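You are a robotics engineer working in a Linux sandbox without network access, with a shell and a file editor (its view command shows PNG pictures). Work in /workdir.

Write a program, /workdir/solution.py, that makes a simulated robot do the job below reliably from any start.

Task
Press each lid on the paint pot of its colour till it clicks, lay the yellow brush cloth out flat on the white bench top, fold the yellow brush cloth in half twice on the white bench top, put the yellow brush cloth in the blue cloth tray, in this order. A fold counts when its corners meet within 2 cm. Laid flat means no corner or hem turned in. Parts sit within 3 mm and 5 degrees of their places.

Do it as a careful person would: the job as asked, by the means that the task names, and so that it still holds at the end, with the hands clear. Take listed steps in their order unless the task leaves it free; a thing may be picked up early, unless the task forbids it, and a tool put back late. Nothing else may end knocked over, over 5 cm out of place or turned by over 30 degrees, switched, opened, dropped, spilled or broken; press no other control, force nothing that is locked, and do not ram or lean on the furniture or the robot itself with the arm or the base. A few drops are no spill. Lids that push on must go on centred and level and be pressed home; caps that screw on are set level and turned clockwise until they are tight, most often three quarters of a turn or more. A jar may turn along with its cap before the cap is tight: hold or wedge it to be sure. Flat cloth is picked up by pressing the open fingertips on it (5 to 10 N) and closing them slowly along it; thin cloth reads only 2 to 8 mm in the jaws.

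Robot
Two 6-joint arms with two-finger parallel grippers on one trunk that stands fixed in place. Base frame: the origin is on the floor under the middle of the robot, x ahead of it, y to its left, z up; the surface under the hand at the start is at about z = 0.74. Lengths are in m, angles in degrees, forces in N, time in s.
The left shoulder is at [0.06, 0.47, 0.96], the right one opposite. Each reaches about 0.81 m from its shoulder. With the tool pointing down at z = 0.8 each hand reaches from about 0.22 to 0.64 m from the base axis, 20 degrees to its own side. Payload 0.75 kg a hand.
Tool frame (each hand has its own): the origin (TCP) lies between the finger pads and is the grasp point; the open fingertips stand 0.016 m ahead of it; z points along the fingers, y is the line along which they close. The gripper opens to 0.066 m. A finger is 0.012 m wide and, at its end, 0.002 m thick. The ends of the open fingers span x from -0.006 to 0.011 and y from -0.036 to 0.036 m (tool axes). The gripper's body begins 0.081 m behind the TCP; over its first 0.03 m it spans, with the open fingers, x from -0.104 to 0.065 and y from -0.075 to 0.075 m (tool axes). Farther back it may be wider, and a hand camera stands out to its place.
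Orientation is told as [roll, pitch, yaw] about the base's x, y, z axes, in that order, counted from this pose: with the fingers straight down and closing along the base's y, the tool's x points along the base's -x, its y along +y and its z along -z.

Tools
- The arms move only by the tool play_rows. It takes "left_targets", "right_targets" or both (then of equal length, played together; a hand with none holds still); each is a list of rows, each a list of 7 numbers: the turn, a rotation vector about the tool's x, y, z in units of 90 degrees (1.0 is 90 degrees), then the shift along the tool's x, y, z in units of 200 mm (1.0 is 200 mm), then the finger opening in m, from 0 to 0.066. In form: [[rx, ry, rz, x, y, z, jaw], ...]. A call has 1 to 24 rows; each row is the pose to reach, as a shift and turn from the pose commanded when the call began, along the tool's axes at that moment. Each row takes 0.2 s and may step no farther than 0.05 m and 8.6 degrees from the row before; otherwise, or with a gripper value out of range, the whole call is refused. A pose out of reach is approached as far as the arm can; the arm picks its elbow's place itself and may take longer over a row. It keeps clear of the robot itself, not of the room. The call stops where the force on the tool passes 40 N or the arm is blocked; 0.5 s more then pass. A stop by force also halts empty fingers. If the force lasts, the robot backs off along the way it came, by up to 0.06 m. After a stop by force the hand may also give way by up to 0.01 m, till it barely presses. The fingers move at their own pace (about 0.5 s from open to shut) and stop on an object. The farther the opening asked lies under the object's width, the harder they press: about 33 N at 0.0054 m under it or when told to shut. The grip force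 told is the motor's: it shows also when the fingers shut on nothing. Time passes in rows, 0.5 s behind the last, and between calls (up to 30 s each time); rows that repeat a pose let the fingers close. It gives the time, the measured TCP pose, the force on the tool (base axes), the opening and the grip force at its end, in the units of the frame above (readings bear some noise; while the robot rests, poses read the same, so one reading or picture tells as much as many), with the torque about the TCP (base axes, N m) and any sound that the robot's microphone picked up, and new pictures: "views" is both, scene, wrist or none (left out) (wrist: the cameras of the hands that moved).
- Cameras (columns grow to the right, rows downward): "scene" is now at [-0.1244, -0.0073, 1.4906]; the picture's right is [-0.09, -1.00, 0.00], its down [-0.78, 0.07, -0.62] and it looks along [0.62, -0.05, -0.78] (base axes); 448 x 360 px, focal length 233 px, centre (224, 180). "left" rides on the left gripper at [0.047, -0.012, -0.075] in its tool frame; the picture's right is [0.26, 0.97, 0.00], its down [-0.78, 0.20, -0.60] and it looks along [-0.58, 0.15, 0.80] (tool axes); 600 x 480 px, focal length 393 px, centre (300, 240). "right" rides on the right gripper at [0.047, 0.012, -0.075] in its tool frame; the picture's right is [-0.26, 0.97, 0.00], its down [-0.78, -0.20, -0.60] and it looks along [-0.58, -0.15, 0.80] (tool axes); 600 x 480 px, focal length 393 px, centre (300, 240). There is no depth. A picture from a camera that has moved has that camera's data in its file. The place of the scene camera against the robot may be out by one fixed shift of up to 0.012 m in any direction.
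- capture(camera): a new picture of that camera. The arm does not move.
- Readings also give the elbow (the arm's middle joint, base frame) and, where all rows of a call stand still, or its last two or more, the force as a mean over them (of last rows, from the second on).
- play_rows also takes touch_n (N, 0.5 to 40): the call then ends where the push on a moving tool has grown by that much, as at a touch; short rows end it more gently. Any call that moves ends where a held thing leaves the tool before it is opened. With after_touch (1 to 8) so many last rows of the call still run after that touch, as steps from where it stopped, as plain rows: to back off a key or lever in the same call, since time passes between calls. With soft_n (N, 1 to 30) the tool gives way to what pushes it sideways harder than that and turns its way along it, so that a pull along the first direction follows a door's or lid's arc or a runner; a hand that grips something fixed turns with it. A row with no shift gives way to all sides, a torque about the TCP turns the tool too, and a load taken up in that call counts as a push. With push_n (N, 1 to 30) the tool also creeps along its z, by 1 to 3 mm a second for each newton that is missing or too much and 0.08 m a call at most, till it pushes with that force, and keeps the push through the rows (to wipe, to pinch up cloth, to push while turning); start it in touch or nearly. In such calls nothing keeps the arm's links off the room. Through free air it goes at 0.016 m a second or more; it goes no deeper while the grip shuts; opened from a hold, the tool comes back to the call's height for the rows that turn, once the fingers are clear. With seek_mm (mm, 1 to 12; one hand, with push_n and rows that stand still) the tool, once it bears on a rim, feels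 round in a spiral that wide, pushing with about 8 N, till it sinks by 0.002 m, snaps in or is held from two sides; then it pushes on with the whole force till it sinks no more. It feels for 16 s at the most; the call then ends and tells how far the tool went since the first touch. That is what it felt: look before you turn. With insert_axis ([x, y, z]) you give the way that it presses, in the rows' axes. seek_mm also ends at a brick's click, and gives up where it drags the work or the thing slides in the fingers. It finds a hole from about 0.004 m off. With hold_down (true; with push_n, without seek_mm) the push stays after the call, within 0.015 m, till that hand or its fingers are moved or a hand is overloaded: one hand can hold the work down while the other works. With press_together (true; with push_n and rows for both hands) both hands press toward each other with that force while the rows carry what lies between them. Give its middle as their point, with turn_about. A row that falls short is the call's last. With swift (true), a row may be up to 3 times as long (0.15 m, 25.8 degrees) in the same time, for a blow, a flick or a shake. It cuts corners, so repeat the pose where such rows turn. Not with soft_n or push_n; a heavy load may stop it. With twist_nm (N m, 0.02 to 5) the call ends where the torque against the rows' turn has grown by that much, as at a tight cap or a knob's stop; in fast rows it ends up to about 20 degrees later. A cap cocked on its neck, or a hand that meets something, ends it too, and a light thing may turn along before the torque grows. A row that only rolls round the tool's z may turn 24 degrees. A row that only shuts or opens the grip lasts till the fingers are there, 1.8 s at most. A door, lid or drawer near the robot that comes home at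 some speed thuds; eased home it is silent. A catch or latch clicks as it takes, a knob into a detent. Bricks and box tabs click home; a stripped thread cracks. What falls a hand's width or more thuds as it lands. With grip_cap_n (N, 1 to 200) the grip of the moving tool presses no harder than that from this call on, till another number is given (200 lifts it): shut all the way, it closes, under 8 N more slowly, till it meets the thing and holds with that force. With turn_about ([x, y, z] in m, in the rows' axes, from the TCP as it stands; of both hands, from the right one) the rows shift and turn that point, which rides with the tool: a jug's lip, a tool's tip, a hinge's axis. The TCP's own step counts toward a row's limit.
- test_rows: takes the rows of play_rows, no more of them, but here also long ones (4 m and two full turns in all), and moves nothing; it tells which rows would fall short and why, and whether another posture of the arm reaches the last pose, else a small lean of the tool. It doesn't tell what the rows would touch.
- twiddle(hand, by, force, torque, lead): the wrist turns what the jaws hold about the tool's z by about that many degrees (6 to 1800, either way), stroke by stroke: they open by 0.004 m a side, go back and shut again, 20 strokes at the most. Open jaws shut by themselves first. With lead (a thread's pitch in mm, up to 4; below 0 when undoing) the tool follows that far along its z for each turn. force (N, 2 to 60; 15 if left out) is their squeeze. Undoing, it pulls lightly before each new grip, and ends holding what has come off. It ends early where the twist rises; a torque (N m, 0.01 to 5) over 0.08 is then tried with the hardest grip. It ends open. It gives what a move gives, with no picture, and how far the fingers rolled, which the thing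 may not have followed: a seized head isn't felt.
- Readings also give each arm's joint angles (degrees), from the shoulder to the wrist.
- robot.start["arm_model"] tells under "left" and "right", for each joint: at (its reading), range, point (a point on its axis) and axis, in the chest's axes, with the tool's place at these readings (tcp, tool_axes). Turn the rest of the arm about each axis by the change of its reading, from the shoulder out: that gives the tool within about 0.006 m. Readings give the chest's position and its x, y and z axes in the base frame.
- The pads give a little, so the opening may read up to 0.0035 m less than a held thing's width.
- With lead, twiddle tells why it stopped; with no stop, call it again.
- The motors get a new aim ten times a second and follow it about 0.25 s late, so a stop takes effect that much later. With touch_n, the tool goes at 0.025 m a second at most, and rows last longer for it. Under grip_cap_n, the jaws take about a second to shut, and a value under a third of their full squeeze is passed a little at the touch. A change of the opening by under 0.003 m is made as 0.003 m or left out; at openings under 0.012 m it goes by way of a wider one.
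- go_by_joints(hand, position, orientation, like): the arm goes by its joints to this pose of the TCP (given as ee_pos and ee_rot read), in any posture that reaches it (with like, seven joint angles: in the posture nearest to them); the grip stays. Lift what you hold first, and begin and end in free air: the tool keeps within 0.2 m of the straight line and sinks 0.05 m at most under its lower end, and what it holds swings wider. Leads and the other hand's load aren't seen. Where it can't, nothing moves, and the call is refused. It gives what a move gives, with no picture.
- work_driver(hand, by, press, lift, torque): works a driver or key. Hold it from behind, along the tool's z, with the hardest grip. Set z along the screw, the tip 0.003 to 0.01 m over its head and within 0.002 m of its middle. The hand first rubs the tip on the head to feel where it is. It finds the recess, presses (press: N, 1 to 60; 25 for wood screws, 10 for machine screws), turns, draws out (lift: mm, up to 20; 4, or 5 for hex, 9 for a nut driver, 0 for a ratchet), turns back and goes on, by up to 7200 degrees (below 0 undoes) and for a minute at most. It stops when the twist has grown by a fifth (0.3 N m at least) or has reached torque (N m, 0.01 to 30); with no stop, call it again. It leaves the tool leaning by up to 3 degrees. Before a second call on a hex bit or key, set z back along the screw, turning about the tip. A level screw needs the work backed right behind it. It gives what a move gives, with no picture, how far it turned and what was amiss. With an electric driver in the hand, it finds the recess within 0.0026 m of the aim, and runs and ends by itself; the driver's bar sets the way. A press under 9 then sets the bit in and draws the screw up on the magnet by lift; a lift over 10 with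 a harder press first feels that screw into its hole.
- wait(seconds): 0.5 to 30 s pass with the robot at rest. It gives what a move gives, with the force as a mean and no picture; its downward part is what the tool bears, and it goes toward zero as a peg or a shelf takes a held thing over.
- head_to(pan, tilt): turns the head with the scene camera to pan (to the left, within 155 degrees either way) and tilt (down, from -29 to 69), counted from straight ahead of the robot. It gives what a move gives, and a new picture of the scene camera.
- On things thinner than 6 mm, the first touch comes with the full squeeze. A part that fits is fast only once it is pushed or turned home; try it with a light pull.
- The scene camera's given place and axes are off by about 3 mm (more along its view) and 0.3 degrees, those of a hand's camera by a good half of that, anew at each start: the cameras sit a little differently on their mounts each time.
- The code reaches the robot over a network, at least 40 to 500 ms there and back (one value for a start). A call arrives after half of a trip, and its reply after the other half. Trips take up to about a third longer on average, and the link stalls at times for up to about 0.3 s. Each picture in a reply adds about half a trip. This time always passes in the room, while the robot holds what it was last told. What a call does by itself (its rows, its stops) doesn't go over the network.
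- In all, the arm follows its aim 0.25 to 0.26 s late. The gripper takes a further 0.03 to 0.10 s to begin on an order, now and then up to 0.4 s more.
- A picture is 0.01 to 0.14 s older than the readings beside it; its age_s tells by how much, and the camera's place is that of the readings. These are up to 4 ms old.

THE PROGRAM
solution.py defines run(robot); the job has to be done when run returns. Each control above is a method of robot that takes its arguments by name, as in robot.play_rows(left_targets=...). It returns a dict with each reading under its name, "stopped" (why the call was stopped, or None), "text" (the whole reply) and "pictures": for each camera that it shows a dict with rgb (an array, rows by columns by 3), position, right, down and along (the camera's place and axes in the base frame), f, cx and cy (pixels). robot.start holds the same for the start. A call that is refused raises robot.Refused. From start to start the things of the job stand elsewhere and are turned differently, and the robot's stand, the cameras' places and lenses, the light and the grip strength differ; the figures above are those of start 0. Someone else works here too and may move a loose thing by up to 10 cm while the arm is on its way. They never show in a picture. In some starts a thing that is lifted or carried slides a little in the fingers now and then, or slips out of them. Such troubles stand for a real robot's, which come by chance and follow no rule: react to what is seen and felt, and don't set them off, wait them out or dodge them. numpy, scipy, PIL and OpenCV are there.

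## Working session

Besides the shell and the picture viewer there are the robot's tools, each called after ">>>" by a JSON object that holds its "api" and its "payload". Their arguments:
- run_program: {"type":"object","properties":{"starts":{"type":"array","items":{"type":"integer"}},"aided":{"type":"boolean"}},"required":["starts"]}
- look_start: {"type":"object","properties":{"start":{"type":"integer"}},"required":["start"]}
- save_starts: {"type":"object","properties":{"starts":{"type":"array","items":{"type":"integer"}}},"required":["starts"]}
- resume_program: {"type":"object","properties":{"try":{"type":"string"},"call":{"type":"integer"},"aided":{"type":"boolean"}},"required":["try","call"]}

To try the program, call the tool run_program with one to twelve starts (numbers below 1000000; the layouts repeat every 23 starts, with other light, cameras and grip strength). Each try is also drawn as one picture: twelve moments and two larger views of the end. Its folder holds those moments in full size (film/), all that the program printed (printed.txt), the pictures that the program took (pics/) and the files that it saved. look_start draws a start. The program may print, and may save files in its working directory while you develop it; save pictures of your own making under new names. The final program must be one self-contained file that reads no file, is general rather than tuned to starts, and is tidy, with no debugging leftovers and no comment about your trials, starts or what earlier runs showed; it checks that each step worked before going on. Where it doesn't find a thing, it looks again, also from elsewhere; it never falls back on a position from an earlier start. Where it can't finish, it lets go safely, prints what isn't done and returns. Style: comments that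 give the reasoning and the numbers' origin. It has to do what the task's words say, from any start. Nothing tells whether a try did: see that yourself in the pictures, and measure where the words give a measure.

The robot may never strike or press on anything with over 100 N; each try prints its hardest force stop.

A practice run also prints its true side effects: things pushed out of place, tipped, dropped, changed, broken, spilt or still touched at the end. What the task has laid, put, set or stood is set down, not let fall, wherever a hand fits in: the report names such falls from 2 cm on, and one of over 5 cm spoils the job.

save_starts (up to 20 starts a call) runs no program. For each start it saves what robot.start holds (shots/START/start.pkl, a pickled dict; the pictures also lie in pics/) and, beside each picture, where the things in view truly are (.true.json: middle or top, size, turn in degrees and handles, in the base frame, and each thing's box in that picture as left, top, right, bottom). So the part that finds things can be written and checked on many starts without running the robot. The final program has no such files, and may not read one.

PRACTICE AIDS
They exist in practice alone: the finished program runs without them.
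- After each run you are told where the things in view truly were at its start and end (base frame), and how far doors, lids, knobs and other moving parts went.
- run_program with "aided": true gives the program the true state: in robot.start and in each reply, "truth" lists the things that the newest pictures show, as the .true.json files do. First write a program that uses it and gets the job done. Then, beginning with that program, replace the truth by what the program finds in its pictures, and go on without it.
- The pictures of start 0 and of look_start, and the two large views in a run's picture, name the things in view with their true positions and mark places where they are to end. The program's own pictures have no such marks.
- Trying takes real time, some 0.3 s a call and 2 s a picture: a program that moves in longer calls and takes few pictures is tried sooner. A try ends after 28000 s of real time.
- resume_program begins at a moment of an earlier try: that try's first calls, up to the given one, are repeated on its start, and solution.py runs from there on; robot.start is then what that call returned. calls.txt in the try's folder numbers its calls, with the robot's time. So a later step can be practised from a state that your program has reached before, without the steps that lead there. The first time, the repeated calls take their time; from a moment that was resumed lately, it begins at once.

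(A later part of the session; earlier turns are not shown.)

>>> {"api": "run_program", "payload": {"starts": [1000,1001,1002,1003,1004,1005,1006,1007,1008,1009,1010,1011]}}

```text
start 1000: the program ran to its end; ended at 1629 s after 800 calls; force stops 0; side effects: none; picture: runs/060_start1000/film.png
truly, at the start (base frame, m): paint pot strip middle [0.423, 0.255, 0.766], turned 89.0 degrees; blue pot lid middle [0.281, 0.1, 0.751], turned -78.0 degrees; green pot lid middle [0.353, 0.101, 0.754], turned -89.0 degrees; red pot lid middle [0.311, 0.375, 0.751], turned 111.0 degrees; black pot lid middle [0.284, 0.267, 0.754], turned -50.0 degrees; yellow brush cloth middle [0.457, -0.088, 0.762], its own corners [[0.377, -0.17, 0.745], [0.474, -0.104, 0.741], [0.532, -0.009, 0.741], [0.395, -0.103, 0.761]], 24% lying open; white bench top top [0.6, -0.23, 0.74], turned -90.0 degrees; cloth tray top [0.46, -0.425, 0.744], turned -93.0 degrees; paint pot board middle [0.358, 0.237, 0.744], turned -82.0 degrees
truly, at the end (base frame, m): paint pot strip middle [0.421, 0.255, 0.766], turned 89.0 degrees; blue pot lid middle [0.421, 0.165, 0.781], turned -89.0 degrees; green pot lid middle [0.421, 0.225, 0.781], turned -62.0 degrees; red pot lid middle [0.422, 0.285, 0.781], turned 107.0 degrees; black pot lid middle [0.422, 0.345, 0.781], turned -50.0 degrees; yellow brush cloth middle [0.461, -0.437, 0.748], its own corners [[0.572, -0.386, 0.746], [0.566, -0.383, 0.746], [0.568, -0.393, 0.761], [0.571, -0.383, 0.747]], 26% lying open; white bench top top [0.6, -0.23, 0.74], turned -90.0 degrees; cloth tray top [0.458, -0.428, 0.744], turned -92.0 degrees; blue cloth tray middle [0.458, -0.428, 0.752], turned -92.0 degrees; paint pot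 board middle [0.358, 0.237, 0.744], turned -82.0 degrees
Spreading the cloth afresh: the corners of a fold don't meet.
Spreading the cloth afresh: the cloth isn't in the fingers.
All done.

start 1001: the program ran to its end; ended at 1364 s after 693 calls; force stops 0; side effects: none; picture: runs/060_start1001/film.png
truly, at the start (base frame, m): paint pot strip middle [0.413, 0.337, 0.766], turned 93.0 degrees; blue pot lid middle [0.344, 0.267, 0.754], turned 39.0 degrees; green pot lid middle [0.356, 0.13, 0.754], turned -127.0 degrees; red pot lid middle [0.277, 0.351, 0.754], turned 132.0 degrees; black pot lid middle [0.45, 0.157, 0.754], turned -163.0 degrees; yellow brush cloth middle [0.444, -0.067, 0.758], its own corners [[0.359, -0.143, 0.741], [0.433, -0.084, 0.741], [0.505, 0.021, 0.741], [0.309, -0.038, 0.741]], 27% lying open; white bench top top [0.6, -0.23, 0.74], turned -90.0 degrees; cloth tray top [0.441, -0.393, 0.744], turned -83.0 degrees; paint pot board middle [0.362, 0.25, 0.744], turned -86.0 degrees; blue cloth tray middle [0.441, -0.393, 0.752], turned -83.0 degrees
truly, at the end (base frame, m): paint pot strip middle [0.41, 0.339, 0.766], turned 92.0 degrees; blue pot lid middle [0.413, 0.249, 0.781], turned 15.0 degrees; green pot lid middle [0.411, 0.309, 0.781], turned -127.0 degrees; red pot lid middle [0.409, 0.369, 0.781], turned 124.0 degrees; black pot lid middle [0.407, 0.429, 0.781], turned -164.0 degrees; yellow brush cloth middle [0.43, -0.393, 0.749], its own corners [[0.505, -0.305, 0.758], [0.506, -0.299, 0.748], [0.509, -0.304, 0.748], [0.51, -0.304, 0.745]], 26% lying open; white bench top top [0.6, -0.23, 0.74], turned -90.0 degrees; cloth tray top [0.439, -0.399, 0.744], turned -82.0 degrees;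 blue cloth tray middle [0.439, -0.399, 0.752], turned -82.0 degrees; paint pot board middle [0.362, 0.25, 0.744], turned -86.0 degrees
Spreading the cloth afresh: the corners of a fold don't meet.
All done.

start 1002: the program ran to its end; ended at 2201 s after 1141 calls; force stops 0; side effects: none; picture: runs/060_start1002/film.png
truly, at the start (base frame, m): paint pot strip middle [0.458, 0.142, 0.766], turned 82.0 degrees; blue pot lid middle [0.448, 0.319, 0.754], turned 72.0 degrees; green pot lid middle [0.354, 0.109, 0.754], turned 49.0 degrees; red pot lid middle [0.357, 0.326, 0.754], turned 82.0 degrees; black pot lid middle [0.388, 0.254, 0.754], turned -23.0 degrees; yellow brush cloth middle [0.457, -0.088, 0.762], its own corners [[0.377, -0.17, 0.745], [0.474, -0.104, 0.741], [0.532, -0.009, 0.741], [0.395, -0.103, 0.761]], 24% lying open; white bench top top [0.6, -0.23, 0.74], turned -90.0 degrees; cloth tray top [0.452, -0.467, 0.744], turned -64.0 degrees; paint pot board middle [0.387, 0.219, 0.744], turned -98.0 degrees
truly, at the end (base frame, m): paint pot strip middle [0.453, 0.153, 0.766], turned 84.0 degrees; blue pot lid middle [0.443, 0.064, 0.781], turned 75.0 degrees; green pot lid middle [0.45, 0.124, 0.781], turned 51.0 degrees; red pot lid middle [0.456, 0.183, 0.781], turned 79.0 degrees; black pot lid middle [0.463, 0.243, 0.781], turned -21.0 degrees; yellow brush cloth middle [0.438, -0.471, 0.748], its own corners [[0.487, -0.362, 0.753], [0.492, -0.368, 0.754], [0.49, -0.361, 0.745], [0.492, -0.361, 0.748]], 26% lying open; white bench top top [0.6, -0.23, 0.74], turned -90.0 degrees; cloth tray top [0.451, -0.47, 0.744], turned -64.0 degrees; blue cloth tray middle [0.451, -0.47, 0.752], turned -64.0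 degrees; paint pot board middle [0.387, 0.219, 0.744], turned -98.0 degrees
Spreading the cloth afresh: the corners of a fold don't meet.
Spreading the cloth afresh: the corners of a fold don't meet.
All done.

start 1003: the program ran to its end; ended at 4333 s after 1784 calls; force stops 0; side effects: none; picture: runs/060_start1003/film.png
truly, at the start (base frame, m): paint pot strip middle [0.447, 0.351, 0.766], turned 83.0 degrees; blue pot lid middle [0.34, 0.212, 0.754], turned 90.0 degrees; green pot lid middle [0.341, 0.144, 0.754], turned 90.0 degrees; red pot lid middle [0.447, 0.161, 0.754], turned 44.0 degrees; black pot lid middle [0.34, 0.28, 0.754], turned 90.0 degrees; yellow brush cloth middle [0.505, -0.092, 0.765], its own corners [[0.442, -0.18, 0.744], [0.517, -0.102, 0.741], [0.56, -0.021, 0.741], [0.42, -0.057, 0.741]], 20% lying open; white bench top top [0.6, -0.23, 0.74], turned -90.0 degrees; cloth tray top [0.419, -0.444, 0.744], turned -104.0 degrees; paint pot board middle [0.385, 0.246, 0.744], turned -90.0 degrees
truly, at the end (base frame, m): paint pot strip middle [0.447, 0.352, 0.766], turned 83.0 degrees; blue pot lid middle [0.437, 0.262, 0.781], turned 91.0 degrees; green pot lid middle [0.444, 0.322, 0.781], turned 90.0 degrees; red pot lid middle [0.451, 0.382, 0.781], turned 50.0 degrees; black pot lid middle [0.458, 0.441, 0.781], turned 90.0 degrees; yellow brush cloth middle [0.432, -0.091, 0.764], its own corners [[0.556, -0.128, 0.749], [0.431, -0.037, 0.741], [0.275, -0.124, 0.756], [0.361, -0.044, 0.743]], 21% lying open; white bench top top [0.6, -0.23, 0.74], turned -90.0 degrees; cloth tray top [0.42, -0.444, 0.744], turned -102.0 degrees; blue cloth tray middle [0.42, -0.444, 0.752], turned -102.0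 degrees; paint pot board middle [0.385, 0.246, 0.744], turned -89.0 degrees
Spreading the cloth afresh: the corners of a fold don't meet.
Spreading the cloth afresh: the corners of a fold don't meet.
Spreading the cloth afresh: the corners of a fold don't meet.
Spreading the cloth afresh: the cloth isn't in the fingers.
Spreading the cloth afresh: the corners of a fold don't meet.
Spreading the cloth afresh: the corners of a fold don't meet.
Spreading the cloth afresh: the cloth doesn't lie flat.
Giving up: the cloth doesn't hang open.
Not done: cloth laid flat; cloth folded twice with its corners together; cloth put in the tray.

start 1004: the program ran to its end; ended at 917 s after 467 calls; force stops 0; side effects: none; picture: runs/060_start1004/film.png
truly, at the start (base frame, m): paint pot strip middle [0.457, 0.332, 0.764], turned 96.0 degrees; blue pot lid middle [0.271, 0.199, 0.753], turned -78.0 degrees; green pot lid middle [0.344, 0.152, 0.754], turned 94.0 degrees; red pot lid middle [0.329, 0.351, 0.754], turned 130.0 degrees; black pot lid middle [0.316, 0.268, 0.754], turned 91.0 degrees; yellow brush cloth middle [0.457, -0.088, 0.762], its own corners [[0.377, -0.17, 0.745], [0.474, -0.104, 0.741], [0.532, -0.009, 0.741], [0.395, -0.103, 0.761]], 24% lying open; white bench top top [0.6, -0.23, 0.74], turned -90.0 degrees; cloth tray top [0.428, -0.404, 0.744], turned -100.0 degrees; paint pot board middle [0.362, 0.235, 0.744], turned -89.0 degrees; blue cloth tray middle [0.428, -0.404, 0.752], turned -100.0 degrees
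truly, at the end (base frame, m): paint pot strip middle [0.473, 0.334, 0.761], turned 97.0 degrees; blue pot lid middle [0.486, 0.245, 0.776], turned -82.0 degrees; green pot lid middle [0.479, 0.304, 0.776], turned 98.0 degrees; red pot lid middle [0.472, 0.364, 0.776], turned 133.0 degrees; black pot lid middle [0.465, 0.423, 0.776], turned 96.0 degrees; yellow brush cloth middle [0.416, -0.388, 0.747], its own corners [[0.512, -0.324, 0.75], [0.509, -0.313, 0.751], [0.515, -0.314, 0.747], [0.516, -0.317, 0.745]], 27% lying open; white bench top top [0.6, -0.23, 0.74], turned -90.0 degrees; cloth tray top [0.428, -0.407, 0.744], turned -98.0 degrees; blue cloth tray middle [0.428, -0.407, 0.752], turned -98.0 degrees; paint pot board middle [0.361, 0.235, 0.744], turned -89.0 degrees
All done.

start 1005: the program ran to its end; ended at 1062 s after 483 calls; force stops 0; side effects: none; picture: runs/060_start1005/film.png
truly, at the start (base frame, m): paint pot strip middle [0.462, 0.214, 0.764], turned -90.0 degrees; blue pot lid middle [0.333, 0.218, 0.754], turned 61.0 degrees; green pot lid middle [0.388, 0.37, 0.754], turned -153.0 degrees; red pot lid middle [0.294, 0.376, 0.752], turned 138.0 degrees; black pot lid middle [0.325, 0.297, 0.754], turned 12.0 degrees; yellow brush cloth middle [0.457, -0.088, 0.762], its own corners [[0.377, -0.17, 0.745], [0.474, -0.104, 0.741], [0.532, -0.009, 0.741], [0.395, -0.103, 0.761]], 24% lying open; white bench top top [0.6, -0.23, 0.74], turned -90.0 degrees; cloth tray top [0.439, -0.505, 0.744], turned -104.0 degrees; paint pot board middle [0.364, 0.241, 0.744], turned -86.0 degrees
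truly, at the end (base frame, m): paint pot strip middle [0.465, 0.215, 0.763], turned -88.0 degrees; blue pot lid middle [0.465, 0.305, 0.777], turned 64.0 degrees; green pot lid middle [0.467, 0.245, 0.777], turned -150.0 degrees; red pot lid middle [0.469, 0.185, 0.778], turned 138.0 degrees; black pot lid middle [0.538, 0.118, 0.745], turned 144.0 degrees; yellow brush cloth middle [0.439, -0.499, 0.747], its own corners [[0.543, -0.462, 0.756], [0.548, -0.451, 0.757], [0.555, -0.452, 0.747], [0.554, -0.456, 0.745]], 27% lying open; white bench top top [0.6, -0.23, 0.74], turned -90.0 degrees; cloth tray top [0.442, -0.501, 0.744], turned -102.0 degrees; blue cloth tray middle [0.442, -0.501, 0.752], turned -102.0 degrees; paint pot board middle [0.363, 0.241, 0.744], turned -86.0 degrees
All done.

start 1006: the program ran to its end; ended at 910 s after 518 calls; force stops 0; side effects: none; picture: runs/060_start1006/film.png
truly, at the start (base frame, m): paint pot strip middle [0.434, 0.183, 0.766], turned -77.0 degrees; blue pot lid middle [0.362, 0.358, 0.754], turned -57.0 degrees; green pot lid middle [0.313, 0.105, 0.752], turned 87.0 degrees; red pot lid middle [0.283, 0.346, 0.753], turned 98.0 degrees; black pot lid middle [0.324, 0.279, 0.754], turned 87.0 degrees; yellow brush cloth middle [0.457, -0.088, 0.762], its own corners [[0.377, -0.17, 0.745], [0.474, -0.104, 0.741], [0.532, -0.009, 0.741], [0.395, -0.103, 0.761]], 24% lying open; white bench top top [0.6, -0.23, 0.74], turned -90.0 degrees; cloth tray top [0.418, -0.404, 0.744], turned -83.0 degrees; paint pot board middle [0.367, 0.242, 0.744], turned -93.0 degrees; blue cloth tray middle [0.418, -0.404, 0.752], turned -83.0 degrees
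truly, at the end (base frame, m): paint pot strip middle [0.425, 0.196, 0.766], turned -76.0 degrees; blue pot lid middle [0.402, 0.283, 0.781], turned -55.0 degrees; green pot lid middle [0.417, 0.225, 0.781], turned 10.0 degrees; red pot lid middle [0.432, 0.167, 0.781], turned 119.0 degrees; black pot lid middle [0.447, 0.109, 0.781], turned 88.0 degrees; yellow brush cloth middle [0.421, -0.411, 0.748], its own corners [[0.514, -0.34, 0.755], [0.512, -0.333, 0.757], [0.516, -0.335, 0.747], [0.516, -0.338, 0.745]], 27% lying open; white bench top top [0.6, -0.23, 0.74], turned -90.0 degrees; cloth tray top [0.42, -0.404, 0.744], turned -82.0 degrees; blue cloth tray middle [0.42, -0.404, 0.752], turned -82.0 degrees; paint pot board middle [0.366, 0.242, 0.744], turned -93.0 degrees
All done.

start 1007: the program ran to its end; ended at 960 s after 537 calls; force stops 0; side effects: none; picture: runs/060_start1007/film.png
truly, at the start (base frame, m): paint pot strip middle [0.416, 0.183, 0.766], turned -93.0 degrees; blue pot lid middle [0.313, 0.2, 0.754], turned -56.0 degrees; green pot lid middle [0.273, 0.097, 0.75], turned 157.0 degrees; red pot lid middle [0.307, 0.35, 0.754], turned -19.0 degrees; black pot lid middle [0.331, 0.268, 0.754], turned 87.0 degrees; yellow brush cloth middle [0.477, -0.059, 0.762], its own corners [[0.401, -0.137, 0.75], [0.484, -0.08, 0.741], [0.596, 0.003, 0.744], [0.375, -0.075, 0.774]], 24% lying open; white bench top top [0.6, -0.23, 0.74], turned -90.0 degrees; cloth tray top [0.451, -0.488, 0.744], turned -69.0 degrees; paint pot board middle [0.374, 0.232, 0.744], turned -93.0 degrees
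truly, at the end (base frame, m): paint pot strip middle [0.408, 0.197, 0.766], turned -92.0 degrees; blue pot lid middle [0.411, 0.287, 0.781], turned -55.0 degrees; green pot lid middle [0.409, 0.227, 0.781], turned 137.0 degrees; red pot lid middle [0.406, 0.167, 0.781], turned -18.0 degrees; black pot lid middle [0.404, 0.107, 0.781], turned 87.0 degrees; yellow brush cloth middle [0.449, -0.493, 0.748], its own corners [[0.525, -0.399, 0.756], [0.519, -0.392, 0.753], [0.518, -0.391, 0.747], [0.519, -0.396, 0.745]], 27% lying open; white bench top top [0.6, -0.23, 0.74], turned -90.0 degrees; cloth tray top [0.451, -0.489, 0.744], turned -69.0 degrees; blue cloth tray middle [0.451, -0.489, 0.752], turned -69.0 degrees; paint pot board middle [0.374, 0.232, 0.744], turned -93.0 degrees
All done.

start 1008: the program ran to its end; ended at 1866 s after 917 calls; force stops 2, the hardest at 40 N; side effects: none; picture: runs/060_start1008/film.png
truly, at the start (base frame, m): paint pot strip middle [0.403, 0.17, 0.766], turned -93.0 degrees; blue pot lid middle [0.292, 0.215, 0.754], turned 84.0 degrees; green pot lid middle [0.335, 0.286, 0.754], turned -126.0 degrees; red pot lid middle [0.284, 0.369, 0.754], turned 174.0 degrees; black pot lid middle [0.402, 0.365, 0.754], turned 13.0 degrees; yellow brush cloth middle [0.457, -0.088, 0.762], its own corners [[0.377, -0.17, 0.745], [0.474, -0.104, 0.741], [0.532, -0.009, 0.741], [0.395, -0.103, 0.761]], 24% lying open; white bench top top [0.6, -0.23, 0.74], turned -90.0 degrees; cloth tray top [0.448, -0.419, 0.744], turned -80.0 degrees; paint pot board middle [0.341, 0.244, 0.744], turned -96.0 degrees
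truly, at the end (base frame, m): paint pot strip middle [0.396, 0.183, 0.766], turned -94.0 degrees; blue pot lid middle [0.402, 0.273, 0.781], turned 83.0 degrees; green pot lid middle [0.398, 0.213, 0.781], turned -145.0 degrees; red pot lid middle [0.394, 0.153, 0.781], turned 153.0 degrees; black pot lid middle [0.391, 0.094, 0.781], turned 10.0 degrees; yellow brush cloth middle [0.437, -0.418, 0.748], its own corners [[0.504, -0.318, 0.75], [0.514, -0.326, 0.751], [0.511, -0.333, 0.761], [0.5, -0.323, 0.758]], 27% lying open; white bench top top [0.6, -0.23, 0.74], turned -90.0 degrees; cloth tray top [0.447, -0.422, 0.744], turned -79.0 degrees; blue cloth tray middle [0.447, -0.422, 0.752], turned -79.0 degrees; paint pot board middle [0.341, 0.244, 0.744], turned -96.0 degrees
Spreading the cloth afresh: the corners of a fold don't meet.
Spreading the cloth afresh: a pose is out of reach.
Spreading the cloth afresh: no two opposite corners were found.
All done.

start 1009: the program ran to its end; ended at 2152 s after 1071 calls; force stops 1, the hardest at 40 N; side effects: none; picture: runs/060_start1009/film.png
truly, at the start (base frame, m): paint pot strip middle [0.379, 0.308, 0.766], turned -95.0 degrees; blue pot lid middle [0.276, 0.267, 0.754], turned 92.0 degrees; green pot lid middle [0.294, 0.175, 0.754], turned -132.0 degrees; red pot lid middle [0.27, 0.403, 0.754], turned 92.0 degrees; black pot lid middle [0.273, 0.335, 0.754], turned 92.0 degrees; yellow brush cloth middle [0.465, -0.072, 0.763], its own corners [[0.388, -0.149, 0.744], [0.478, -0.087, 0.741], [0.536, -0.01, 0.741], [0.366, -0.066, 0.741]], 21% lying open; white bench top top [0.6, -0.18, 0.74], turned -90.0 degrees; cloth tray top [0.447, -0.302, 0.744], turned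 -85.0 degrees; paint pot board middle [0.319, 0.303, 0.744], turned -88.0 degrees; blue cloth tray middle [0.447, -0.302, 0.752], turned -85.0 degrees
truly, at the end (base frame, m): paint pot strip middle [0.375, 0.309, 0.766], turned -95.0 degrees; blue pot lid middle [0.383, 0.399, 0.781], turned 83.0 degrees; green pot lid middle [0.378, 0.339, 0.781], turned -124.0 degrees; red pot lid middle [0.372, 0.279, 0.781], turned 91.0 degrees; black pot lid middle [0.366, 0.219, 0.781], turned 83.0 degrees; yellow brush cloth middle [0.439, -0.299, 0.749], its own corners [[0.53, -0.216, 0.749], [0.532, -0.218, 0.75], [0.522, -0.213, 0.75], [0.515, -0.231, 0.752]], 26% lying open; white bench top top [0.6, -0.18, 0.74], turned -90.0 degrees; cloth tray top [0.448, -0.304, 0.744], turned -84.0 degrees; paint pot board middle [0.319, 0.303, 0.744], turned -88.0 degrees; blue cloth tray middle [0.448, -0.304, 0.752], turned -84.0 degrees
Spreading the cloth afresh: the corners of a fold don't meet.
Spreading the cloth afresh: the cloth hangs too low.
Spreading the cloth afresh: the corners of a fold don't meet.
Spreading the cloth afresh: the cloth hangs too low.
All done.

start 1010: the program ran to its end; ended at 1141 s after 595 calls; force stops 0; side effects: none; picture: runs/060_start1010/film.png
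truly, at the start (base frame, m): paint pot strip middle [0.42, 0.118, 0.766], turned 83.0 degrees; blue pot lid middle [0.431, 0.328, 0.754], turned -69.0 degrees; green pot lid middle [0.308, 0.106, 0.753], turned -52.0 degrees; red pot lid middle [0.338, 0.377, 0.753], turned -139.0 degrees; black pot lid middle [0.292, 0.184, 0.754], turned -136.0 degrees; yellow brush cloth middle [0.424, -0.041, 0.767], its own corners [[0.351, -0.117, 0.741], [0.433, -0.052, 0.741], [0.479, 0.052, 0.741], [0.357, -0.09, 0.745]], 18% lying open; white bench top top [0.6, -0.23, 0.74], turned -90.0 degrees; cloth tray top [0.454, -0.452, 0.744], turned -70.0 degrees; paint pot board middle [0.367, 0.242, 0.744], turned -89.0 degrees
truly, at the end (base frame, m): paint pot strip middle [0.414, 0.136, 0.766], turned 83.0 degrees; blue pot lid middle [0.403, 0.047, 0.781], turned -69.0 degrees; green pot lid middle [0.41, 0.107, 0.781], turned -54.0 degrees; red pot lid middle [0.418, 0.166, 0.781], turned -139.0 degrees; black pot lid middle [0.425, 0.226, 0.781], turned -135.0 degrees; yellow brush cloth middle [0.45, -0.464, 0.75], its own corners [[0.531, -0.375, 0.745], [0.532, -0.379, 0.749], [0.52, -0.366, 0.748], [0.527, -0.376, 0.749]], 26% lying open; white bench top top [0.6, -0.23, 0.74], turned -90.0 degrees; cloth tray top [0.451, -0.453, 0.744], turned -70.0 degrees; blue cloth tray middle [0.451, -0.453, 0.752], turned -70.0 degrees; paint pot board middle [0.367, 0.243, 0.744], turned -89.0 degrees
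All done.

start 1011: the program ran to its end; ended at 884 s after 465 calls; force stops 0; side effects: none; picture: runs/060_start1011/film.png
truly, at the start (base frame, m): paint pot strip middle [0.456, 0.234, 0.764], turned -81.0 degrees; blue pot lid middle [0.317, 0.209, 0.754], turned 94.0 degrees; green pot lid middle [0.362, 0.108, 0.752], turned -127.0 degrees; red pot lid middle [0.307, 0.344, 0.754], turned 94.0 degrees; black pot lid middle [0.278, 0.139, 0.753], turned -110.0 degrees; yellow brush cloth middle [0.457, -0.088, 0.762], its own corners [[0.377, -0.17, 0.745], [0.474, -0.104, 0.741], [0.532, -0.009, 0.741], [0.395, -0.103, 0.761]], 24% lying open; white bench top top [0.6, -0.23, 0.74], turned -90.0 degrees; cloth tray top [0.421, -0.439, 0.744], turned -94.0 degrees; paint pot board middle [0.359, 0.246, 0.744], turned -86.0 degrees; blue cloth tray middle [0.421, -0.439, 0.752], turned -94.0 degrees
truly, at the end (base frame, m): paint pot strip middle [0.46, 0.235, 0.763], turned -82.0 degrees; blue pot lid middle [0.451, 0.325, 0.779], turned 94.0 degrees; green pot lid middle [0.459, 0.265, 0.778], turned -124.0 degrees; red pot lid middle [0.467, 0.206, 0.777], turned 94.0 degrees; black pot lid middle [0.476, 0.146, 0.776], turned 159.0 degrees; yellow brush cloth middle [0.41, -0.421, 0.747], its own corners [[0.499, -0.344, 0.757], [0.496, -0.335, 0.747], [0.502, -0.339, 0.747], [0.501, -0.34, 0.745]], 27% lying open; white bench top top [0.6, -0.23, 0.74], turned -90.0 degrees; cloth tray top [0.423, -0.439, 0.744], turned -92.0 degrees; blue cloth tray middle [0.423, -0.439, 0.752], turned -92.0 degrees; paint pot board middle [0.359, 0.246, 0.744], turned -86.0 degrees
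All done.
```

```bash
cd /workdir; cp solution.py dev/solution_060.py; cat src/40_lids.py; ls runs/060_start1005/pics | head -80 | tr '\n' ' '
```

```text
# ---------------------------------------------------------------- the lids

OVER_POTS = 0.825    # fingertips this high clear the pots and the crumpled cloth
GRIP_DEPTH = 0.0075  # the fingertips reach this far down a lid's 11 mm side


def upright_to(axis):
    """The shortest rotation that takes the vertical to `axis`."""
    across = np.cross(UP, axis)
    return turn(unit(across) * np.arcsin(min(norm(across), 1.0)))


def look_aslant(rig, arm, target, yaws, height=OVER_POTS):
    """A picture of `target` from 40 degrees off the vertical, where a lean shows well;
    looking along the first of `yaws` that the arm can."""
    for yaw in yaws:
        position, axes = target + 0.07 * UP - 0.09 * heading(yaw), tool_axes(yaw)
        if arm.can(position, axes):
            rig.travel(arm, position, axes, height, OPEN)
            return [rig.look(arm)]
    return []


def measure_lid(rig, arm, colour, guess):
    """The lid near `guess`, from two sides; None if it isn't there."""
    out = arm.outward(guess.top)
    pictures = look_aslant(rig, arm, guess.top, out + np.array([10, 40, 70, 100]))
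    pictures += look_aslant(rig, arm, guess.top, out - np.array([60, 40, 90, 20]))
    lid = find_round(guess, pictures) if pictures else guess
    return lid if pictures and lid.score > GOOD_FIT and lid.may_be(colour, pictures) else None


def placing_hold(arm, pot, others):
    """The yaw for setting a lid on this pot, with the fingers clear of its neighbours, and how
    the hand has to lean from the lid's axis (about the closing line) to reach that far."""
    out = arm.outward(pot.top)
    for lean in range(0, 41, 5):
        for yaw in sorted(out + np.arange(-100, 101, 10), key=lambda yaw: -finger_room(pot, yaw, others, 0.06)):
            hold = turn(np.radians(lean) * heading(-90))
            axes = upright_to(pot.axis) @ turn(np.radians(yaw) * UP) @ hold @ FINGERS_DOWN
            # The pot is looked at from 10 cm back, with the lid in hand.
            if all(arm.can(pot.top + up * UP - back * heading(yaw), axes) for back, up in ((-0.008, 0), (0.1, 0.04))):
                return yaw, hold
    raise Setback("a pot is out of reach")


def finger_room(thing, yaw, others, enough):
    """How far the open fingers round `thing` stay from the middles of the others."""
    fingers = thing.top + np.outer([-0.045, -0.03, 0.03, 0.045], heading(yaw + 90))
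    return min([enough] + [norm((fingers - other.top)[:, :2]).min() for other in others
                           if norm((other.top - thing.top)[:2]) > 0.02])


def grip_lid(rig, arm, lid, hold, near_yaw, others, lift):
    """Grip the lid, as square to its own axis as the arm can, and lift it by `lift`.
    Returns the lid's axis in the tool's axes, or None if it isn't held."""
    choices = sorted(near_yaw + np.arange(-90, 91, 10),
                     key=lambda yaw: abs(yaw - near_yaw) * 1e-5 - finger_room(lid, yaw, others, 0.04))
    for share, yaw in itertools.product((1, 0.5, 0), choices):
        axis = unit(UP + share * (lid.axis - UP))
        axes = upright_to(axis) @ turn(np.radians(yaw) * UP) @ hold @ FINGERS_DOWN
        if arm.can(lid.top - GRIP_DEPTH * axis, axes):
            break
    else:
        raise Setback("a lid is out of reach")
    rig.travel(arm, lid.top + 0.03 * axis, axes, OVER_POTS, OPEN)
    # A last look from right above: it may have been moved meanwhile.
    picture = rig.look(arm)
    lid = fit_round(centre_round(lid, [picture], 0.004), [picture], [0.004, 0.004, 0.0005, 0.02, 0.02])
    if lid.score < GOOD_FIT:
        return None
    rig.go(arm, lid.top + 0.006 * axis, jaw=0.06, speed=0.08)
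    rig.settle(arm)
    rig.go(arm, lid.top - GRIP_DEPTH * axis, speed=0.04)
    # Closing 10 mm under its width gives the full squeeze.
    rig.move({arm: [Way(jaw=0.048), Way(jaw=0.035)]}, speed=0.05)
    if holds_lid(arm):
        rig.shift(arm, lift * axis, speed=0.05)
    if not holds_lid(arm):
        return let_go(rig, arm)
    return unit(axes.T @ lid.axis * [1, 0, 1])   # the pads square it to the closing line


def holds_lid(arm):
    return arm.jaw < 0.04 and abs(arm.width - 2 * LID[0]) < 0.003


def let_go(rig, arm):
    rig.move({arm: [Way(jaw=0.05), Way(jaw=0.06), Way(arm.aimed[0] - 0.02 * arm.aimed[1][:, 2])]}, speed=0.05)


def lid_in_hand(picture, gripped):
    """The held lid's top and axis, in the tool's axes from the fingertips; None if it doesn't show."""
    axis = picture.tool @ gripped
    guess = Round(LID, picture.tip + GRIP_DEPTH * axis, axis)
    lid = fit_round(centre_round(guess, [picture], 0.005), [picture], [0.004, 0.004, 0.003, 0.1, 0.1])
    if lid.score < GOOD_FIT + 0.05:
        lid = max(lid, find_round(guess, [picture]), key=lambda fit: fit.score)
    return (picture.tool.T @ (lid.top - picture.tip), picture.tool.T @ lid.axis) if lid.score > GOOD_FIT - 0.1 else None


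def set_lid(rig, arm, colour, pot, yaw, hold, gripped):
    """Carry the held lid to its pot and leave it there. Returns the pot as measured, or None
    if the lid was lost or the pot wasn't where it had been."""
    axes = upright_to(pot.axis) @ turn(np.radians(yaw) * UP) @ hold @ FINGERS_DOWN
    pictures = []
    # From these places the camera sees the whole pot past the lid.
    for back, up in ((0.1, 0.04), (0.08, 0.022)):
        rig.travel(arm, pot.top + up * UP - back * heading(yaw), axes, pot.top[2] + 0.022, speed=0.1)
        if not holds_lid(arm):
            return None
        pictures.append(rig.look(arm))
    pot = find_round(pot, pictures)
    if pot.score < GOOD_FIT or not pot.may_be(colour, pictures):
        return None
    # Aim, then look at the lid again just over the rim: it may have slid in the fingers.
    for gap in (0.008, 0.002):
        held = lid_in_hand(pictures[-1], gripped)
        if held is None or not holds_lid(arm):
            return None
        top, axis = held
        across = np.cross(axes @ axis, pot.axis)
        axes = turn(unit(across) * np.arcsin(norm(across))) @ axes
        seat = pot.top - axes @ top
        rig.go(arm, seat + (LID_HEIGHT + gap) * pot.axis, axes, speed=0.08)
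        if gap > 0.005:
            pictures.append(rig.look(arm))
    rig.settle(arm, within=0.0005)
    # Stop 2 mm short of where it rests, so that it can't snap unheard between two calls.
    rig.go(arm, seat + (LID_SINK + 0.003) * pot.axis, speed=0.015)
    let_go(rig, arm)
    return pot


def press_lid(rig, arm, lid, yaw, force):
    """Press on the middle of the lid with the nearly shut fingertips, straight down, so that
    the strip doesn't slide. It is all one call, for only then is the snap reported."""
    rig.travel(arm, lid.top + 0.012 * UP, tool_axes(yaw), lid.top[2] + 0.02, 0.014, speed=0.1)
    rig.settle(arm)
    rig.go(arm, lid.top, speed=0.03)
    rig.move({arm: [Way(push=-force * UP), Way(), Way(), Way(push=-force / 2 * UP)]})
    rig.move({arm: [Way(push=0 * UP), Way(lid.top + 0.02 * UP)]}, speed=0.04)


def lid_on_pot(rig, arm, pot, yaw):
    """The lid that lies on this pot, or None."""
    pictures = look_aslant(rig, arm, pot.top, yaw + np.array([0, 20, -20, 40, -40]))
    lid = find_round(Round(LID, pot.top + (LID_SINK + 0.003) * pot.axis, pot.axis), pictures, 0.008)
    return lid if lid.score > GOOD_FIT else None


def close_pot(rig, arm, colour, lid, pots, others):
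    """One attempt; the pot's place is brought up to date. Returns whether the lid is home,
    and else the lid if it is known where it lies."""
    yaw, hold = placing_hold(arm, pots[colour], others)
    lid = measure_lid(rig, arm, colour, lid)
    gripped = lid and grip_lid(rig, arm, lid, hold, yaw, others, 0.015)
    if gripped is None:
        return False, None
    home = arm.aimed
    rig.heard = ""
    try:
        pot = set_lid(rig, arm, colour, pots[colour], yaw, hold, gripped)
    except Setback:
        pot = None
    if pot is None:
        if holds_lid(arm):   # put it back before looking round
            rig.travel(arm, *home, RIM_LEVEL + 0.022, speed=0.1)
            rig.shift(arm, 0.0145 * home[1][:, 2], speed=0.03)
        let_go(rig, arm)
        return False, None
    pots[colour] = pot
    # Such lids take about 15 N; the soft arm loses some 5 N as the lid sinks.
    for force in (28, 34, None):
        if "snap" in rig.heard:
            return True, None
        lid = lid_on_pot(rig, arm, pot, yaw)
        if lid is None or norm(np.cross(lid.top - pot.top, pot.axis)) > 0.009:
            return False, lid
        if force:
            press_lid(rig, arm, lid, yaw, force)
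    # No snap was heard. If it lies level and low after two such presses, it is home all the same.
    low = (lid.top - pot.top) @ pot.axis < LID_SINK + 0.0015
    return bool(low and lid.axis @ pot.axis > np.cos(np.radians(5))), lid


def close_pots(rig, lids, pots):
    arm = rig.left
    for colour in COLOURS:
        for attempt in range(6):
            if colour in lids and colour in pots:
                others = [*lids.values(), *pots.values()]
                try:
                    done, lid = close_pot(rig, arm, colour, lids.pop(colour), pots, others)
                except Setback:
                    done, lid = False, let_go(rig, arm)
                if done:
                    break
                if lid is not None:
                    lids[colour] = lid
                    continue
            lids, found = lids_and_pots(survey(rig, (0.0, -0.06, 0.04)[attempt % 3]))
            pots.update({name: pot for name, pot in found.items() if COLOURS.index(name) >= COLOURS.index(colour)})
        else:
            raise Setback(f"the {colour} lid isn't on its pot")
    park(rig, arm)
000_left.json 000_left.png 000_right.json 000_right.png 000_scene.json 000_scene.png 006_left.json 006_left.png 010_left.json 010_left.png 013_left.json 013_left.png 017_left.json 017_left.png 021_left.json 021_left.png 024_left.json 024_left.png 028_left.json 028_left.png 032_left.json 032_left.png 037_right.json 037_right.png 040_right.json 040_right.png 044_right.json 044_right.png 048_right.json 048_right.png 051_right.json 051_right.png 055_right.json 055_right.png 059_right.json 059_right.png 062_right.json 062_right.png 068_left.json 068_left.png 071_left.json 071_left.png 075_left.json 075_left.png 079_left.json 079_left.png 082_left.json 082_left.png 086_left.json 086_left.png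 093_left.json 093_left.png 094_right.json 094_right.png 095_scene.json 095_scene.png 100_left.json 100_left.png 104_left.json 104_left.png 106_left.json 106_left.png 117_left.json 117_left.png 119_left.json 119_left.png 122_left.json 122_left.png 131_left.json 131_left.png 142_left.json 142_left.png 144_left.json 144_left.png 146_left.json 146_left.png 154_left.json 154_left.png 156_left.json 156_left.png 
```

View /workdir/runs/060_start1005/film.png

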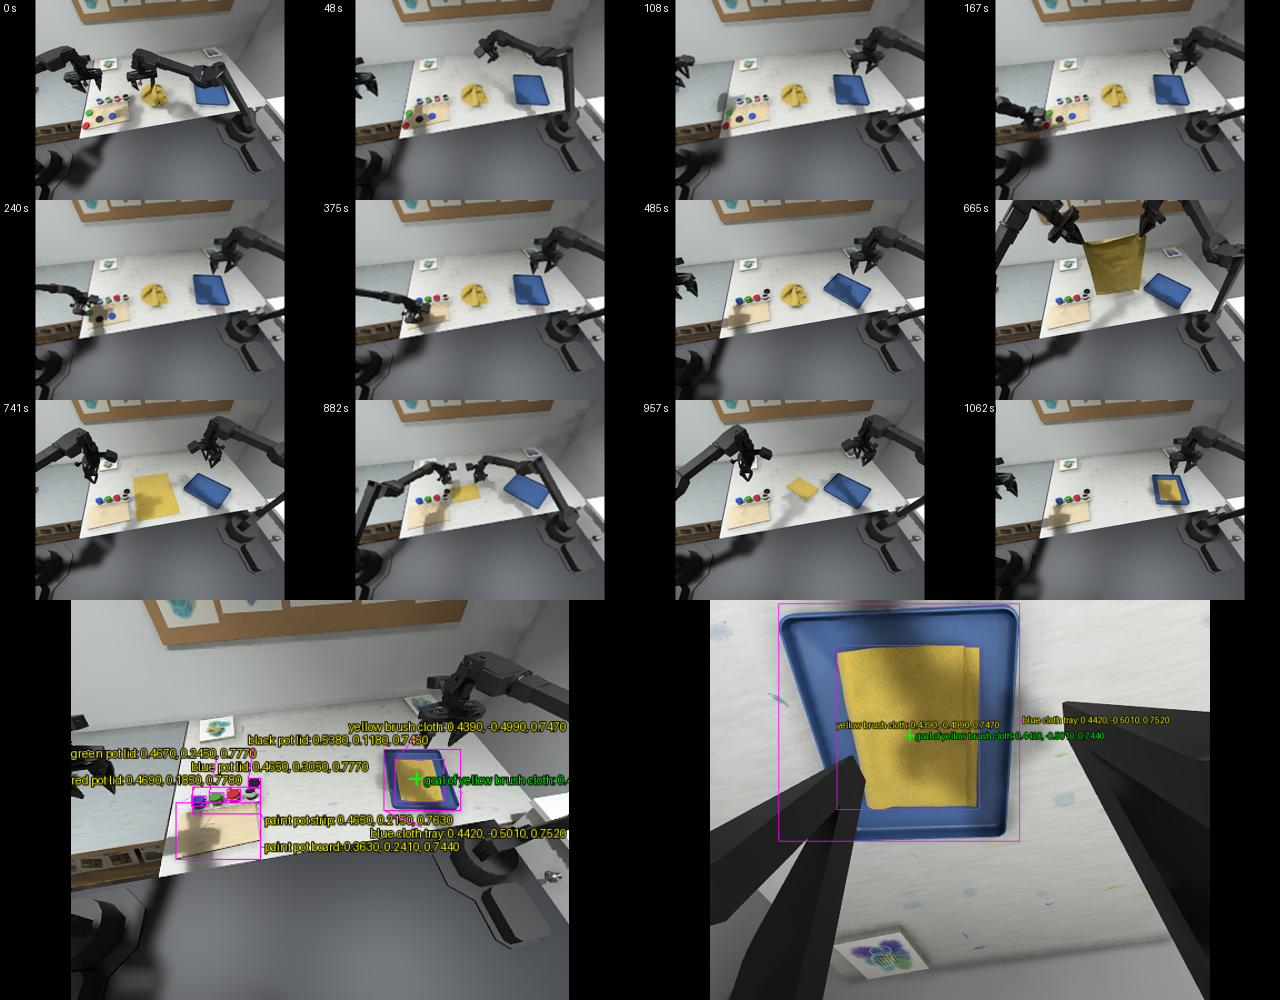

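```bash
cd /workdir; head -260 runs/060_start1005/calls.txt | cut -c1-110 | awk 'NR>20' | grep -v "^$" | head -240
```

```text
21 30.0 s go_by_joints
22 31.4 s wait
23 31.9 s capture
24 34.1 s go_by_joints
25 35.6 s wait
26 36.1 s capture
27 38.4 s go_by_joints
28 40.0 s go_by_joints
29 41.4 s wait
30 41.9 s capture
31 44.3 s go_by_joints
32 45.7 s wait
33 46.2 s capture
34 48.0 s go_by_joints
35 49.4 s wait
36 49.9 s capture
37 52.7 s go_by_joints
38 54.1 s wait
39 54.6 s capture
40 56.8 s go_by_joints
41 58.2 s wait
42 58.6 s capture
43 60.5 s go_by_joints
44 61.9 s wait
45 62.3 s capture
46 64.2 s go_by_joints
47 65.6 s wait
48 66.1 s capture
49 68.3 s go_by_joints
50 69.8 s wait
51 70.2 s capture
52 72.5 s go_by_joints
53 102.7 s go_by_joints
54 104.2 s wait
55 104.6 s capture
56 106.5 s go_by_joints
57 108.0 s wait
58 108.4 s capture
59 111.5 s go_by_joints
60 113.0 s wait
61 113.4 s capture
62 115.4 s go_by_joints
63 116.8 s wait
64 117.3 s capture
65 119.9 s go_by_joints
66 121.3 s wait
67 121.8 s capture
68 123.5 s go_by_joints
69 125.0 s wait
70 125.4 s capture
71 131.4 s play_rows
72 133.6 s go_by_joints
73 137.1 s go_by_joints
74 138.5 s wait
75 139.0 s capture
76 139.6 s capture
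77 140.2 s capture
78 142.8 s go_by_joints
79 148.7 s play_rows
80 151.6 s play_rows
81 152.1 s capture
82 158.1 s play_rows
83 160.4 s play_rows
84 160.8 s capture
85 164.1 s play_rows
86 164.5 s capture
87 166.5 s play_rows
88 168.3 s play_rows
89 170.0 s play_rows
90 171.8 s play_rows
91 173.5 s play_rows
92 176.2 s play_rows
93 178.0 s play_rows
94 182.2 s play_rows
95 182.6 s capture
96 185.0 s play_rows
97 185.4 s capture
98 188.5 s play_rows
99 189.0 s capture
100 190.8 s play_rows
101 192.6 s play_rows
102 194.3 s play_rows
103 196.1 s play_rows
104 198.1 s play_rows
105 201.8 s play_rows
106 204.3 s play_rows
107 204.8 s capture
108 207.9 s play_rows
109 209.6 s play_rows
110 211.3 s play_rows
111 213.1 s play_rows
112 214.8 s play_rows
113 219.6 s play_rows
114 222.6 s play_rows
115 227.4 s play_rows
116 227.8 s capture
117 232.2 s play_rows
118 232.6 s capture
119 235.7 s play_rows
120 236.2 s capture
121 238.1 s play_rows
122 239.9 s play_rows
123 241.7 s play_rows
124 244.4 s play_rows
125 246.1 s play_rows
126 249.1 s play_rows
127 249.5 s capture
128 251.9 s play_rows
129 252.3 s capture
130 255.4 s play_rows
131 255.8 s capture
132 257.6 s play_rows
133 259.5 s play_rows
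134 261.2 s play_rows
135 263.0 s play_rows
136 264.9 s play_rows
137 268.7 s play_rows
138 271.3 s play_rows
139 271.7 s capture
140 274.9 s play_rows
141 276.8 s play_rows
142 278.5 s play_rows
143 283.3 s play_rows
144 286.3 s play_rows
145 289.1 s play_rows
146 289.5 s capture
147 292.5 s play_rows
148 293.0 s capture
149 294.9 s play_rows
150 296.8 s play_rows
151 298.6 s play_rows
152 300.3 s play_rows
153 303.3 s play_rows
154 305.0 s play_rows
155 309.6 s play_rows
156 310.0 s capture
157 312.4 s play_rows
158 312.8 s capture
159 315.9 s play_rows
160 316.3 s capture
161 318.1 s play_rows
162 319.9 s play_rows
163 321.6 s play_rows
164 323.4 s play_rows
165 325.4 s play_rows
166 329.0 s play_rows
167 331.5 s play_rows
168 332.0 s capture
169 335.2 s play_rows
170 337.0 s play_rows
171 338.7 s play_rows
172 343.5 s play_rows
173 346.5 s play_rows
174 352.8 s play_rows
175 355.5 s play_rows
176 356.0 s capture
177 362.0 s play_rows
178 364.4 s play_rows
179 364.8 s capture
180 367.8 s play_rows
181 368.2 s capture
182 370.2 s play_rows
183 371.9 s play_rows
184 373.7 s play_rows
185 375.4 s play_rows
186 378.1 s play_rows
187 379.8 s play_rows
188 383.6 s play_rows
189 384.0 s capture
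190 386.3 s play_rows
191 386.8 s capture
192 389.6 s play_rows
193 390.1 s capture
194 391.9 s play_rows
195 393.6 s play_rows
196 395.3 s play_rows
197 397.1 s play_rows
198 399.0 s play_rows
199 402.4 s play_rows
200 404.9 s play_rows
201 405.4 s capture
202 408.4 s play_rows
203 410.2 s play_rows
204 411.9 s play_rows
205 416.7 s play_rows
206 419.6 s play_rows
207 422.0 s play_rows
208 422.5 s capture
209 425.6 s play_rows
210 427.4 s play_rows
211 429.2 s play_rows
212 431.0 s play_rows
213 432.8 s play_rows
214 438.2 s play_rows
215 441.3 s play_rows
216 443.7 s play_rows
217 444.2 s capture
218 446.3 s play_rows
219 448.5 s go_by_joints
220 449.3 s capture
221 451.1 s go_by_joints
222 452.6 s wait
223 453.0 s capture
224 455.8 s go_by_joints
225 457.3 s wait
226 457.8 s capture
227 464.0 s play_rows
228 467.0 s play_rows
229 469.8 s play_rows
230 474.3 s play_rows
231 476.0 s play_rows
232 478.0 s play_rows
233 480.0 s play_rows
234 482.8 s go_by_joints
235 484.6 s play_rows
236 485.0 s capture
237 486.8 s go_by_joints
238 488.2 s wait
239 488.6 s capture
240 491.5 s go_by_joints
241 493.1 s wait
242 493.5 s capture
243 495.5 s play_rows
244 497.4 s go_by_joints
245 500.8 s go_by_joints
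246 502.2 s wait
247 502.7 s capture
248 503.4 s capture
249 504.1 s capture
250 506.5 s go_by_joints
251 512.3 s play_rows
252 514.2 s play_rows
253 516.7 s play_rows
254 526.7 s play_rows
255 529.0 s play_rows
256 532.2 s play_rows
257 538.0 s play_rows
258 542.6 s play_rows
259 546.7 s play_rows
260 550.2 s go_by_joints
```

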